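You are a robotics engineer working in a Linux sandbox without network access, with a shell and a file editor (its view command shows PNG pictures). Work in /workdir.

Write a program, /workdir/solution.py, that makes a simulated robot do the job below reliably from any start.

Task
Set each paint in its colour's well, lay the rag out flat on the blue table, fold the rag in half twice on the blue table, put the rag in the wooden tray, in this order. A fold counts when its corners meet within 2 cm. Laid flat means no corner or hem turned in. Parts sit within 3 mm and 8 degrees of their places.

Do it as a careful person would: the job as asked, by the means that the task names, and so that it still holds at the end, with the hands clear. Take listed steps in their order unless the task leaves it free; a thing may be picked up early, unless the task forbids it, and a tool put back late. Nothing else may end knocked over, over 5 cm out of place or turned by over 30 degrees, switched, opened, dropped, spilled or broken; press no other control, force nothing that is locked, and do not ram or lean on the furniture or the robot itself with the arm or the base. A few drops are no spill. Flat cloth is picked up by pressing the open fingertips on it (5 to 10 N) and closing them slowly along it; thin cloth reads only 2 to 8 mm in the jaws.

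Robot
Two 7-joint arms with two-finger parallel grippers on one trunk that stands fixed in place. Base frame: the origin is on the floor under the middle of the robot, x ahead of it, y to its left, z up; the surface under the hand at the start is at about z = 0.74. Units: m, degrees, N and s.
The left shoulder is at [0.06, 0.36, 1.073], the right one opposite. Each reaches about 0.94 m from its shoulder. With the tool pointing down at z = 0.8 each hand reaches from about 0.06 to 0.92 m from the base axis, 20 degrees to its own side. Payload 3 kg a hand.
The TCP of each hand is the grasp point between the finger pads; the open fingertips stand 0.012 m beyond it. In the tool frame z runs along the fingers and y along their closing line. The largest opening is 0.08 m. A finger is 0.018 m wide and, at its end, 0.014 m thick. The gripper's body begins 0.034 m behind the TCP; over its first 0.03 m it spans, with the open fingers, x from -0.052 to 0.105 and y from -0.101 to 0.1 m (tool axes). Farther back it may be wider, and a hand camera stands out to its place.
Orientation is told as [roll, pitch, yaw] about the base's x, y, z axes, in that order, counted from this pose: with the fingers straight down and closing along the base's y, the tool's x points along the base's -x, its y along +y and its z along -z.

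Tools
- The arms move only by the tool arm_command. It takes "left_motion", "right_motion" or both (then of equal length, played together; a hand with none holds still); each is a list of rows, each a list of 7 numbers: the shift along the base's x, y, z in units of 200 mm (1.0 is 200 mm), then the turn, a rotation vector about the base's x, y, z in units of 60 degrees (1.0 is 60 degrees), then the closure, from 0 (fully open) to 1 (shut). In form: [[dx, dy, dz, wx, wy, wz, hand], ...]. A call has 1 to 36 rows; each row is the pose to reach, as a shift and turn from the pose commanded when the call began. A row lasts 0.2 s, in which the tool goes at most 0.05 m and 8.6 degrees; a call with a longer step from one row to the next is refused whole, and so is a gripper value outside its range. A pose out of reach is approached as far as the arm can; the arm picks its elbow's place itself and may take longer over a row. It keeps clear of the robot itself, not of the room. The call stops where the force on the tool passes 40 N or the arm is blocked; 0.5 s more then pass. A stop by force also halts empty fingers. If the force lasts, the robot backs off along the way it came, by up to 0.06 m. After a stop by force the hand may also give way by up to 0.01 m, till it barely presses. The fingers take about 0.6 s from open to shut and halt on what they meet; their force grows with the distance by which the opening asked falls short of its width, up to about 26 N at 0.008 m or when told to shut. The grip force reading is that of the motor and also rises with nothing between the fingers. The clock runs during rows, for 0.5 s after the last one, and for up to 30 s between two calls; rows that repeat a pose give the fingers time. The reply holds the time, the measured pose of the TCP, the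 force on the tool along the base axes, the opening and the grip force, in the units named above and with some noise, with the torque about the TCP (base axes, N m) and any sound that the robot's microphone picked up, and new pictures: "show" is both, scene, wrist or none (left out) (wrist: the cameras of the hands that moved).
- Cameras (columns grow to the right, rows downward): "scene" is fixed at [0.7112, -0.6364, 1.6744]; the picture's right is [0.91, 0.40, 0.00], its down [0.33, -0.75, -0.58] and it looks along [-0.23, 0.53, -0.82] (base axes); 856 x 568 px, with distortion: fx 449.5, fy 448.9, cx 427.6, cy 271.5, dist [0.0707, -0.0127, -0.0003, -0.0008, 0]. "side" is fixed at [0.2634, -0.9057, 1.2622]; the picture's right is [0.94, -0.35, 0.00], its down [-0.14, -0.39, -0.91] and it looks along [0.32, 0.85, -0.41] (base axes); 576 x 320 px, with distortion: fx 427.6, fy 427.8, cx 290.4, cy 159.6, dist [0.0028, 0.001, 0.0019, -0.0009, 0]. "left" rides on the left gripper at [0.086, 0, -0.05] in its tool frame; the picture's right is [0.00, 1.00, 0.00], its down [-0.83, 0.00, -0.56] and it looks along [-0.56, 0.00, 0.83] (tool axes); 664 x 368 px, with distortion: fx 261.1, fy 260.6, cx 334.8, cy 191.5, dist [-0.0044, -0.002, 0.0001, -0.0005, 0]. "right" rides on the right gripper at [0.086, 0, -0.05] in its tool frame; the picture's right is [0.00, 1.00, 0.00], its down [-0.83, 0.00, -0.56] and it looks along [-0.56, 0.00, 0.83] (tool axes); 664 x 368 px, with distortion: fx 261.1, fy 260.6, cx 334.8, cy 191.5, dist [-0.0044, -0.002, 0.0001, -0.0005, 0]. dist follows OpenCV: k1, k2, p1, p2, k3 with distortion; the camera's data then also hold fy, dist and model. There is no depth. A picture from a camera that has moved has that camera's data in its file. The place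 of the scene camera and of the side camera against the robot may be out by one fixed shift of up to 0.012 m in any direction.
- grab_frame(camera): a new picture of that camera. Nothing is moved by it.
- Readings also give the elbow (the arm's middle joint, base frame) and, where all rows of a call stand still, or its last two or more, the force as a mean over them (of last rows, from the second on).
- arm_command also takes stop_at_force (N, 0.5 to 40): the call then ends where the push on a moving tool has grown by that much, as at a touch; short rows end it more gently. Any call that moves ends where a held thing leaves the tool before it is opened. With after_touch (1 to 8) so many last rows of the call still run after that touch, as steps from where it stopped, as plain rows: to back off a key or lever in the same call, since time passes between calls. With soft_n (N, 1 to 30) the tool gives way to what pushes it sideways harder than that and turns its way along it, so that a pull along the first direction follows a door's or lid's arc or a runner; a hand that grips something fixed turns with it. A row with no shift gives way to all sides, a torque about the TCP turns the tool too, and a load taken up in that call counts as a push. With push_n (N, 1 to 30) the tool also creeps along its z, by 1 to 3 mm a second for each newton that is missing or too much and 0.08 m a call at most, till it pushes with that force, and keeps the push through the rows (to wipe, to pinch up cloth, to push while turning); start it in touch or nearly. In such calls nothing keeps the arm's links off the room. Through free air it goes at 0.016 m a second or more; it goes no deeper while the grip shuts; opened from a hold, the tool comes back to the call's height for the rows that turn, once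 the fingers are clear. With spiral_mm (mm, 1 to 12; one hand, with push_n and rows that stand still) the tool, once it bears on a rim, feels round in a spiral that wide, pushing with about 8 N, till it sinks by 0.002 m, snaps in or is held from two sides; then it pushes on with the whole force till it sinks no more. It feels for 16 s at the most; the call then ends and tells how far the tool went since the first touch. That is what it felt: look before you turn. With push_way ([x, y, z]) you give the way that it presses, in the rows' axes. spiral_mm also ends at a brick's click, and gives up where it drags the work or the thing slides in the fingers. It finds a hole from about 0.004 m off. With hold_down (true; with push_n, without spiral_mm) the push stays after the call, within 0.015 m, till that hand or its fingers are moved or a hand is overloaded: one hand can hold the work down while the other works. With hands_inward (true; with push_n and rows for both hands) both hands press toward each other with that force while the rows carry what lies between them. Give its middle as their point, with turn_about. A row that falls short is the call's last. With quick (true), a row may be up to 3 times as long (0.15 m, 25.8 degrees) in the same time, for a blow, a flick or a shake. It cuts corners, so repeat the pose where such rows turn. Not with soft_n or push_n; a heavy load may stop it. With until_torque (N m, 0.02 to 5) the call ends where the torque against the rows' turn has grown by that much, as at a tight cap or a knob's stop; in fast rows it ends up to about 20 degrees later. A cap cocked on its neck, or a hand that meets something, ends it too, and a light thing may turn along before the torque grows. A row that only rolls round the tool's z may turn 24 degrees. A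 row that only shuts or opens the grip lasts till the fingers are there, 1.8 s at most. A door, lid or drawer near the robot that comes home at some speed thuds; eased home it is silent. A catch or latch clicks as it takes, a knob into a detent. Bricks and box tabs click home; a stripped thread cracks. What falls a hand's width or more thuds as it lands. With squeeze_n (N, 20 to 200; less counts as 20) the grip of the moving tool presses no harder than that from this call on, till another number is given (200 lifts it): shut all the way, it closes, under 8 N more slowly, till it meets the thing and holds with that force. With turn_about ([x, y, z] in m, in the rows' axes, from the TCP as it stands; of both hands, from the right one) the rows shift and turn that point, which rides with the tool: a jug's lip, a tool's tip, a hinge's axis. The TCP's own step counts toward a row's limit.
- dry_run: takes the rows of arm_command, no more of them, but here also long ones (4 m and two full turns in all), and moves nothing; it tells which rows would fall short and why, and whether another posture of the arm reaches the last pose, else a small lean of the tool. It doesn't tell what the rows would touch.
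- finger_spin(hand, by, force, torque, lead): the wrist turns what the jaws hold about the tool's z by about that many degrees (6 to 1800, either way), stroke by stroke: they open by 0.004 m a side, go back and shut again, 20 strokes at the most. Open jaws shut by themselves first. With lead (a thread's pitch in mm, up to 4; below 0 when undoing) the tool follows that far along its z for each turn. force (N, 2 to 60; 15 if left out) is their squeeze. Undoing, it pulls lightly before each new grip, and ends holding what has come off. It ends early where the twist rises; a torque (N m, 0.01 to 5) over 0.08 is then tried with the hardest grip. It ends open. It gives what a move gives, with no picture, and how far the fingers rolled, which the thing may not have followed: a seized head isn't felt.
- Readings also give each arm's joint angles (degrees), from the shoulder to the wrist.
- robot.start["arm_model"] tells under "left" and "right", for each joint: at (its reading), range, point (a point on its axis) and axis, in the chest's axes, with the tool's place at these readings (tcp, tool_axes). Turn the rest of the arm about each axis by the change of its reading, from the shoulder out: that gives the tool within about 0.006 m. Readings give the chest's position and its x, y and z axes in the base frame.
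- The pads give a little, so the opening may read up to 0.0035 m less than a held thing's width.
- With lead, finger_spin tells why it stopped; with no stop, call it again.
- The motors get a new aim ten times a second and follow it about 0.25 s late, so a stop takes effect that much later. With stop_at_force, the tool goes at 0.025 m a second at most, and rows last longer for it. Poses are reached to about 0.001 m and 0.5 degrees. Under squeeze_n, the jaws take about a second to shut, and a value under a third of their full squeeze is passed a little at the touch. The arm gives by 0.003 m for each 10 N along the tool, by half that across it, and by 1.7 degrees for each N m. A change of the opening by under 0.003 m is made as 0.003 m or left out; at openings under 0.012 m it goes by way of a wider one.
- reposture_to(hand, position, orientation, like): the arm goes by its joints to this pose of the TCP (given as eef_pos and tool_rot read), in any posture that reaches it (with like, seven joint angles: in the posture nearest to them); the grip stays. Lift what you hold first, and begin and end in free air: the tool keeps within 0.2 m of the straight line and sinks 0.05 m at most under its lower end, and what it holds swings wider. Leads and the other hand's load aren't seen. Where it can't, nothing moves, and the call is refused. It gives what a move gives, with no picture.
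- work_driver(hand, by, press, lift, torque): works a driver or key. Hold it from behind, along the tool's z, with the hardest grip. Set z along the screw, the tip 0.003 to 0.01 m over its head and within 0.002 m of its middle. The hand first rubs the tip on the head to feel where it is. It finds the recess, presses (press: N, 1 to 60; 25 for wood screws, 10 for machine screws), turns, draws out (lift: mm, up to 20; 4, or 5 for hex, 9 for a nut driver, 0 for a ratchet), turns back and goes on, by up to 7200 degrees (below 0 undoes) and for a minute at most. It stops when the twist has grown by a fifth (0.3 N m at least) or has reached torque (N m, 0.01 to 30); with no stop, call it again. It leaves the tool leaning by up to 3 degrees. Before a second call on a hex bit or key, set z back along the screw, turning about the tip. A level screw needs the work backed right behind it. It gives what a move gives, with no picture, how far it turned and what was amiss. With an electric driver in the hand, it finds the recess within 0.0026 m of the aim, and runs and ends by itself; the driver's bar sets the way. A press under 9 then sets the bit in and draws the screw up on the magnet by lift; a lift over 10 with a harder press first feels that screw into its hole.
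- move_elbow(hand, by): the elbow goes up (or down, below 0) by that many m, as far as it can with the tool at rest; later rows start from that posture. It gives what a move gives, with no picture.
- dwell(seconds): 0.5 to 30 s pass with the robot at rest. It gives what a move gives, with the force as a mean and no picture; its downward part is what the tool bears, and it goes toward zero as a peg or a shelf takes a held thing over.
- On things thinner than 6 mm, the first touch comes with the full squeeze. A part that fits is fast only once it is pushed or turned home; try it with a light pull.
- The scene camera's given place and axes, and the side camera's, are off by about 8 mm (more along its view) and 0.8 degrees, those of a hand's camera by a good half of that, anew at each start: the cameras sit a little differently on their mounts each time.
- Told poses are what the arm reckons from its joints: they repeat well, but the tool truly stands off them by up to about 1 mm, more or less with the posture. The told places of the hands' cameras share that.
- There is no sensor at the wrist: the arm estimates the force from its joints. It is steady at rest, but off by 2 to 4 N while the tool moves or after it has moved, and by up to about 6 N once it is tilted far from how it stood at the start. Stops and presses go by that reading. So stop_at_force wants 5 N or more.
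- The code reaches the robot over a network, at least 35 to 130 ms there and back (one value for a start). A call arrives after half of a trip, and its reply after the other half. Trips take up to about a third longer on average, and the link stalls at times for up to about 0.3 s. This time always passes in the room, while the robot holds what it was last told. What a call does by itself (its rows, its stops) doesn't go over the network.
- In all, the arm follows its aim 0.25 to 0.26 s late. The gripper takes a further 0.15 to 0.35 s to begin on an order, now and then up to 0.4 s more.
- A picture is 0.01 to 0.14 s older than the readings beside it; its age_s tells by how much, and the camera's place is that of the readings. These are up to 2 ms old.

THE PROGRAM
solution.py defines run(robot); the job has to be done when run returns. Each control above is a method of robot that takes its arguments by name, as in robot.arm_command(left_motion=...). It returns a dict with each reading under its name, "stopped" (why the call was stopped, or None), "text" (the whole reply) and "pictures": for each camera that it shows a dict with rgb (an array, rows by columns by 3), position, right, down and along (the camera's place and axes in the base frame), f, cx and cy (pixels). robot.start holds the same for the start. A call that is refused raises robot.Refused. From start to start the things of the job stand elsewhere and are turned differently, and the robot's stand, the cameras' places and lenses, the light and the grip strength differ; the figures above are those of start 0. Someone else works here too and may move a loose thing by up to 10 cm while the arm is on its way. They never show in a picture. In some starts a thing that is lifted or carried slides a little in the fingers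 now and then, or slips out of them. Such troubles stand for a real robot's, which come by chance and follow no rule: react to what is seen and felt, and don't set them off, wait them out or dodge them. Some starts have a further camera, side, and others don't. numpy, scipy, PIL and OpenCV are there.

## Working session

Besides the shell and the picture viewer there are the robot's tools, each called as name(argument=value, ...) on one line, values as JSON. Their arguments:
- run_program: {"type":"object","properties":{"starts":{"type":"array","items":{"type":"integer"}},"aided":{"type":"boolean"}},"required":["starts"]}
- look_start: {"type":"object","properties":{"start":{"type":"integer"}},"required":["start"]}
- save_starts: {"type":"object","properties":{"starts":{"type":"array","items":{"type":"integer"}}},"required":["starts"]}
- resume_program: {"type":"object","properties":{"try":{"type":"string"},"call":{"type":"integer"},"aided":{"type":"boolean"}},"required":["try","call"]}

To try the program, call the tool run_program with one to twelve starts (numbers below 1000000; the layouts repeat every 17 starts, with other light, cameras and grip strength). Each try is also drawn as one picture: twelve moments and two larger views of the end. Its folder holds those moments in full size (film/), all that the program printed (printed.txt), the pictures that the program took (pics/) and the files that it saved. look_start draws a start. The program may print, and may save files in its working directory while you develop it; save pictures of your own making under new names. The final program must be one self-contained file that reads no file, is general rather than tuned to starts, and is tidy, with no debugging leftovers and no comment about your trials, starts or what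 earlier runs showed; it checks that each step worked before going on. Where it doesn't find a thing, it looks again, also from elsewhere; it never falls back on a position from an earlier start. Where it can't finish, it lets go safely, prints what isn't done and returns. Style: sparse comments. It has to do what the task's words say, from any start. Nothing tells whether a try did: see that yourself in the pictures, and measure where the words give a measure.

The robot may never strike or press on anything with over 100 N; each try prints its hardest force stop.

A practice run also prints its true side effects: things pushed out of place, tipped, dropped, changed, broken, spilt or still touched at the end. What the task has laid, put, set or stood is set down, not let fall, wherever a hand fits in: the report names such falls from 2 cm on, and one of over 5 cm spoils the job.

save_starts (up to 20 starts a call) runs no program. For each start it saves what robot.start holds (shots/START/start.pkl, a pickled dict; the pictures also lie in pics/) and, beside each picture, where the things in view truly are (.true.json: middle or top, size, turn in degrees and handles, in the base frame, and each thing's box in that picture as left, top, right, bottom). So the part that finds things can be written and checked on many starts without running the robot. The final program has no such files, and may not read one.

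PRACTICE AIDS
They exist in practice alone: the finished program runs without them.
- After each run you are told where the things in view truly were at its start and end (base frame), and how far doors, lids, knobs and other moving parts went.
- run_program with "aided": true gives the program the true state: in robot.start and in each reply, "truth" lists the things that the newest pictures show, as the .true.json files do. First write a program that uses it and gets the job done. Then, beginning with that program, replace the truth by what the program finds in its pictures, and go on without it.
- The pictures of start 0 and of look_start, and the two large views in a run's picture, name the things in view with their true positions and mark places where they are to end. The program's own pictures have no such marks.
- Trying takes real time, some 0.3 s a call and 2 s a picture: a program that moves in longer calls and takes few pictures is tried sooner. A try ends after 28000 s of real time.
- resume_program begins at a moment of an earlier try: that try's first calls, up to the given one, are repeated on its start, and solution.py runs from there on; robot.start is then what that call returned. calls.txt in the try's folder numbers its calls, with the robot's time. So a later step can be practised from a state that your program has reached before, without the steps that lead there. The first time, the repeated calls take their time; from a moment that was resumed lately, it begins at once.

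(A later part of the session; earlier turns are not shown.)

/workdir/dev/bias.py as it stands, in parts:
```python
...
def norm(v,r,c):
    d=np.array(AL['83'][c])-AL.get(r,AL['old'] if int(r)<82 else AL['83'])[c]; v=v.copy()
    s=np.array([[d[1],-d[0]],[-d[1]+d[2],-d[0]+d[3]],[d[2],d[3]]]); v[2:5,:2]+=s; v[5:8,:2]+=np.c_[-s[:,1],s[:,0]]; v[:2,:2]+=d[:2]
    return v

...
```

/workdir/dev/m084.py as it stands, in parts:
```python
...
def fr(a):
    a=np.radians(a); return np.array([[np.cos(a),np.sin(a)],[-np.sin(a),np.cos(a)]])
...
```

View /workdir/dev/a.png

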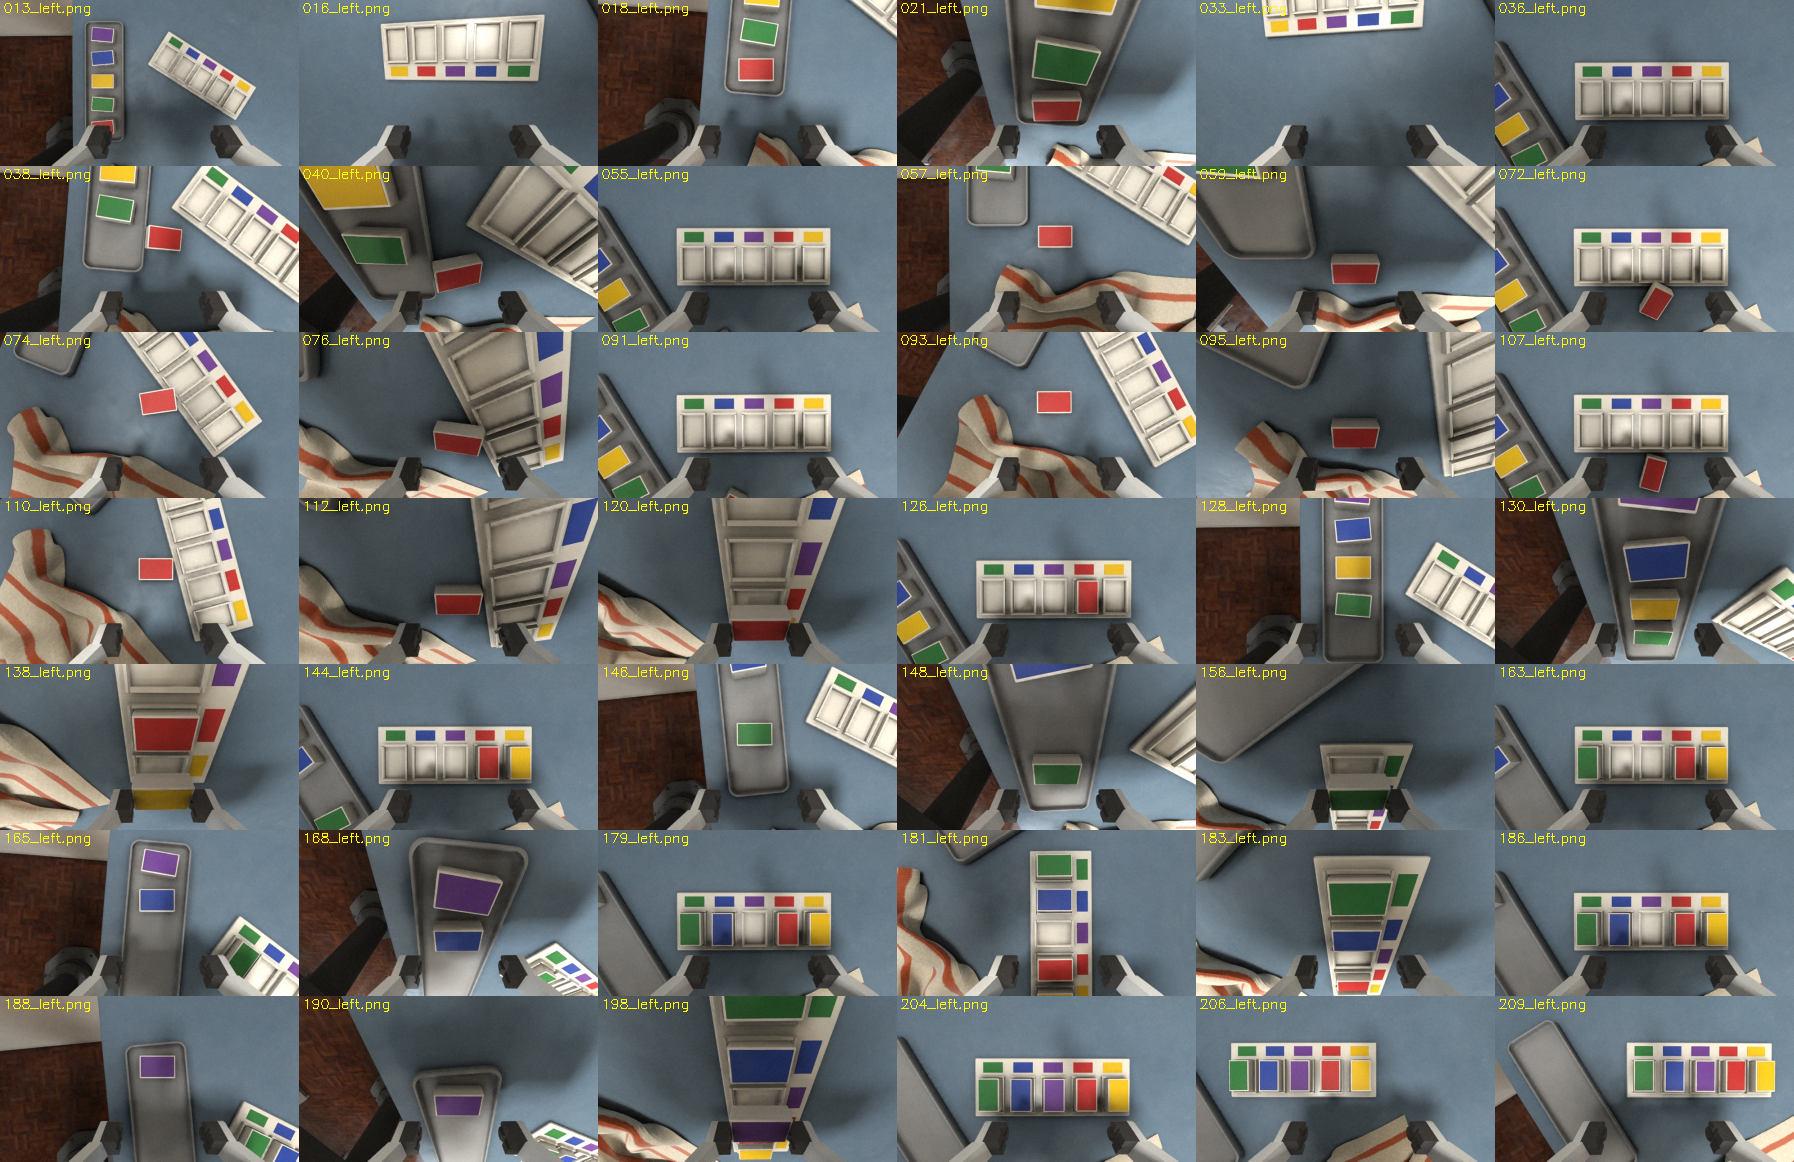

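```bash
cd /workdir/dev && cat > t3.py <<'E'
import numpy as np, itertools, io, contextlib
with contextlib.redirect_stdout(io.StringIO()):
    import m084, m087, m088
from m084 import fr
from scipy.optimize import minimize
np.set_printoptions(precision=1,suppress=True,linewidth=200)
X0=[.355,.305,.505,.455,.455,.455,.255,.355,.355,.405,.355,.355,.455,.355,.355,.405,.405]
D86={700:([[0.636,-0.158,0.751],[0.637,-0.15,0.753],[0.635,-0.148,0.754],[0.632,-0.154,0.746]],-88),
701:([[0.514,0.015,0.75],[0.516,0.019,0.752],[0.515,0.022,0.753],[0.517,0.018,0.746]],-120),
702:([[0.585,-0.148,0.749],[0.586,-0.141,0.75],[0.582,-0.138,0.752],[0.585,-0.145,0.746]],-93),
709:([[0.657,-0.14,0.75],[0.656,-0.132,0.752],[0.656,-0.128,0.753],[0.656,-0.132,0.746]],-97),
597:([[0.657,-0.167,0.748],[0.667,-0.171,0.75],[0.673,-0.161,0.752],[0.667,-0.165,0.746]],-115),
706:([[0.516,-0.155,0.748],[0.52,-0.148,0.75],[0.523,-0.145,0.752],[0.521,-0.151,0.746]],-122),
707:([[0.55,-0.136,0.751],[0.556,-0.135,0.753],[0.557,-0.129,0.754],[0.549,-0.131,0.746]],-86),
705:([[0.526,-0.179,0.75],[0.528,-0.172,0.751],[0.523,-0.17,0.753],[0.527,-0.174,0.746]],-81),
703:([[0.455,-0.257,0.747],[0.452,-0.253,0.75],[0.45,-0.252,0.753],[0.446,-0.258,0.746]],-74),
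613:([[0.421,-0.115,0.751],[0.421,-0.106,0.75],[0.417,-0.102,0.753],[0.419,-0.11,0.746]],-95),
710:([[0.548,-0.262,0.748],[0.556,-0.253,0.752],[0.553,-0.25,0.753],[0.55,-0.256,0.746]],-96),
610:([[0.602,-0.229,0.748],[0.611,-0.217,0.75],[0.603,-0.217,0.752],[0.599,-0.221,0.746]],-64)}
rows=[]
def shift(d):  # F1 left x, right x, y, F2 right x, y -> tray frame
    l,r,y,u,v=d; s=np.array([[y,-l],[-y+u,-r+v],[u,v]]); return np.c_[s[:,1],-s[:,0],np.zeros(3)]
now={0:np.array([-2,-2.5,2,.5,-6]),1:np.array([5,4,1.5,2.5,-7])}
for D,al in ((D86,{0:[-2,-2,2.5,-.2,-5.3],1:[3,3,1.8,1.6,-6.3]}),({s:(v[2],v[3][2]) for s,v in m087.D.items()},{0:[-2,-2.5,2,.5,-6.5],1:now[1]}),({s:(v[2],v[3][2]) for s,v in m088.D.items()},now)):
    for s,(c,a) in D.items():
        c=np.array(c)*1000; r=c[:3]-c[3]; r[:,:2]=r[:,:2]@fr(a+90).T; k=int(s%17==6)
        rows.append((X0[s%17],s,r+shift(now[k]-al[k])))
rows.sort(key=lambda r:r[:2])
def mx(P): return max(np.linalg.norm(a-b) for a,b in itertools.combinations(np.vstack([P,[0,0,0]]),2))
if __name__=='__main__':
  for x,s,r in rows: print(x,s,r.ravel().round(),round(mx(r),1))
  for name,sel in (('cramped',lambda x:x<.28),('near',lambda x:.28<x<.32),('mid',lambda x:.32<x<.42),('far',lambda x:.42<x<.48),('farthest',lambda x:x>.48),('mid+far',lambda x:.32<x<.48)):
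    V=[r for x,s,r in rows if sel(x)]
    cost=lambda d:np.mean([mx(v+shift(d))**4 for v in V])**.25+0.02*d@d
    d=minimize(cost,np.zeros(5),method='Powell').x
    print(name,len(V),'mean',np.mean(V,0)[:,:2].ravel(),'d',d,'->',np.sort([mx(v+shift(d)) for v in V])[-4:],'was',np.sort([mx(v) for v in V])[-4:])
E
python t3.py
```

```text
0.255 703 [ 7. -1.  1.  5.  2.  4.  5.  4.  7.] 9.3
0.255 805 [-1. -4.  2.  4. -0.  3.  0.  4.  5.] 8.6
0.255 822 [ 5. -1.  3. 11.  5.  6.  9.  8.  7.] 14.1
0.305 613 [ 2. -4.  5.  1.  3.  4. -3.  7.  7.] 13.0
0.305 800 [-1. -5.  3. 13. -1.  5.  5.  2.  5.] 14.9
0.305 817 [  1. -18.   0.   1. -19.   2.   2. -17.   5.] 19.1
0.355 705 [-2. -4.  4.  1.  1.  5. -4.  4.  7.] 9.0
0.355 707 [ 1. -5.  5.  7. -6.  7.  7.  1.  8.] 11.1
0.355 710 [-1. -6.  2.  5.  2.  6.  2.  6.  7.] 12.7
0.355 806 [-0. -7.  2.  1.  1.  4.  2.  4.  6.] 11.6
0.355 807 [-4. -4.  2. -2. -1.  4. -1.  4.  5.] 9.7
0.355 809 [-2. -8.  2. -5. -2.  5. -2.  6.  6.] 14.7
0.355 810 [-1. -6.  2.  4. -1.  3.  4.  2.  5.] 10.2
0.355 812 [-1. -5.  2.  2. -2.  4.  1.  2.  5.] 8.2
0.355 813 [-4. -3.  3. -5.  0.  4. -7.  2.  6.] 9.4
0.355 816 [-4. -6.  2. -1.  0.  5. -4.  2.  5.] 8.6
0.355 823 [-2. -6.  2.  3. -5.  4.  4. -1.  6.] 8.6
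0.405 610 [-1. -8.  2. 12. -3.  4.  5.  1.  6.] 14.3
0.405 706 [-2. -6.  2. -3.  1.  4. -2.  5.  6.] 11.7
0.405 808 [ 1. -7.  2.  1.  1.  4.  2.  3.  5.] 10.5
0.405 814 [-0. -3.  3. -1.  5.  5. -1.  9.  6.] 12.0
0.405 815 [ 1. -4.  2.  4.  0.  4.  2.  2.  7.] 7.9
0.455 700 [ 4. -4.  5.  5.  3.  7.  3.  5.  8.] 9.9
0.455 701 [-1. -4.  4. -2. -1.  6. -4.  2.  7.] 8.5
0.455 702 [ 0. -2.  3.  1.  3.  4. -4.  6.  6.] 10.1
0.455 709 [ 2. -7.  4. -0. -1.  6. -1.  3.  7.] 11.4
0.455 802 [-0. -4.  4. -0.  2.  4. -3.  4.  7.] 9.3
0.455 803 [ 0. -4.  4. -2.  2.  5. -2.  5.  6.] 10.2
0.455 804 [-2. -4.  1.  2. -5.  5.  1. -1.  7.] 7.3
0.455 811 [-1. -4.  3.  4.  4.  5. -0.  7.  7.] 11.7
0.455 819 [ 2. -6.  2. -0. -2.  4. -3.  1.  5.] 9.1
0.455 820 [ 1. -5.  5. -1.  3.  6. -3.  6.  8.] 12.5
0.455 821 [ 0. -6.  2.  5.  0.  4.  4.  2.  5.] 9.4
0.505 597 [-8. -6.  2.  2. -7.  4.  3.  5.  6.] 16.2
0.505 801 [-7. -6.  4. -4. -2.  5. -2.  9.  6.] 15.2
0.505 818 [-6. -6.  2. -2. -4.  4. -1.  6.  6.] 14.0
cramped 3 mean [ 3.5 -2.1  6.8  2.3  4.8  5.2] d [ 2.2  0.1  0.   4.4 -3.8] -> [6.2 7.1 9.6] was [ 8.6  9.3 14.1]
near 3 mean [ 0.6 -9.2  5.  -5.6  1.3 -2.8] d [-0.7  2.5  0.5 -0.  -0. ] -> [12.4 13.8 18.6] was [13.  14.9 19.1]
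mid 16 mean [-1.4 -5.4  1.7 -0.4  0.4  3.3] d [-0.5  2.5 -1.3  2.1 -0.6] -> [ 9.7 11.5 11.8 11.9] was [12.  12.7 14.3 14.7]
far 11 mean [ 0.5 -4.6  1.1  0.8 -1.4  3.7] d [-0.2  1.1 -1.   2.5  1. ] -> [ 8.6  9.1  9.1 10. ] was [10.2 11.4 11.7 12.5]
farthest 3 mean [-7.2 -5.8 -1.4 -4.4 -0.   6.8] d [-1.4 -0.5  0.5  4.8 -1.4] -> [10.3 10.4 11.7] was [14.  15.2 16.2]
mid+far 27 mean [-0.6 -5.1  1.4  0.1 -0.3  3.5] d [-0.1  2.1 -1.1  2.4 -0.2] -> [ 9.9 11.3 12.3 12.6] was [12.5 12.7 14.3 14.7]
```

```bash
cd /workdir; cmp solution.py final_088.py && echo same; wc -l solution.py; ls src; cat mk.sh
```

```text
same
1491 solution.py
cloth.py
core.py
main.py
paints.py
patch.py
see.py
table.py
#!/bin/bash
# mk.sh devfile | mk.sh final
cd /workdir; S="src/core.py src/see.py src/table.py src/patch.py src/paints.py src/cloth.py"
if [ $1 = final ]; then cat $S src/main.py | grep -v '^ *log(' > solution.py; else cat $S src/main.py dev/spy.py dev/hook.py dev/$1.py > solution.py; fi
python -m pyflakes solution.py 2>/dev/null; python -c "import ast;ast.parse(open('/workdir/solution.py').read())"
```

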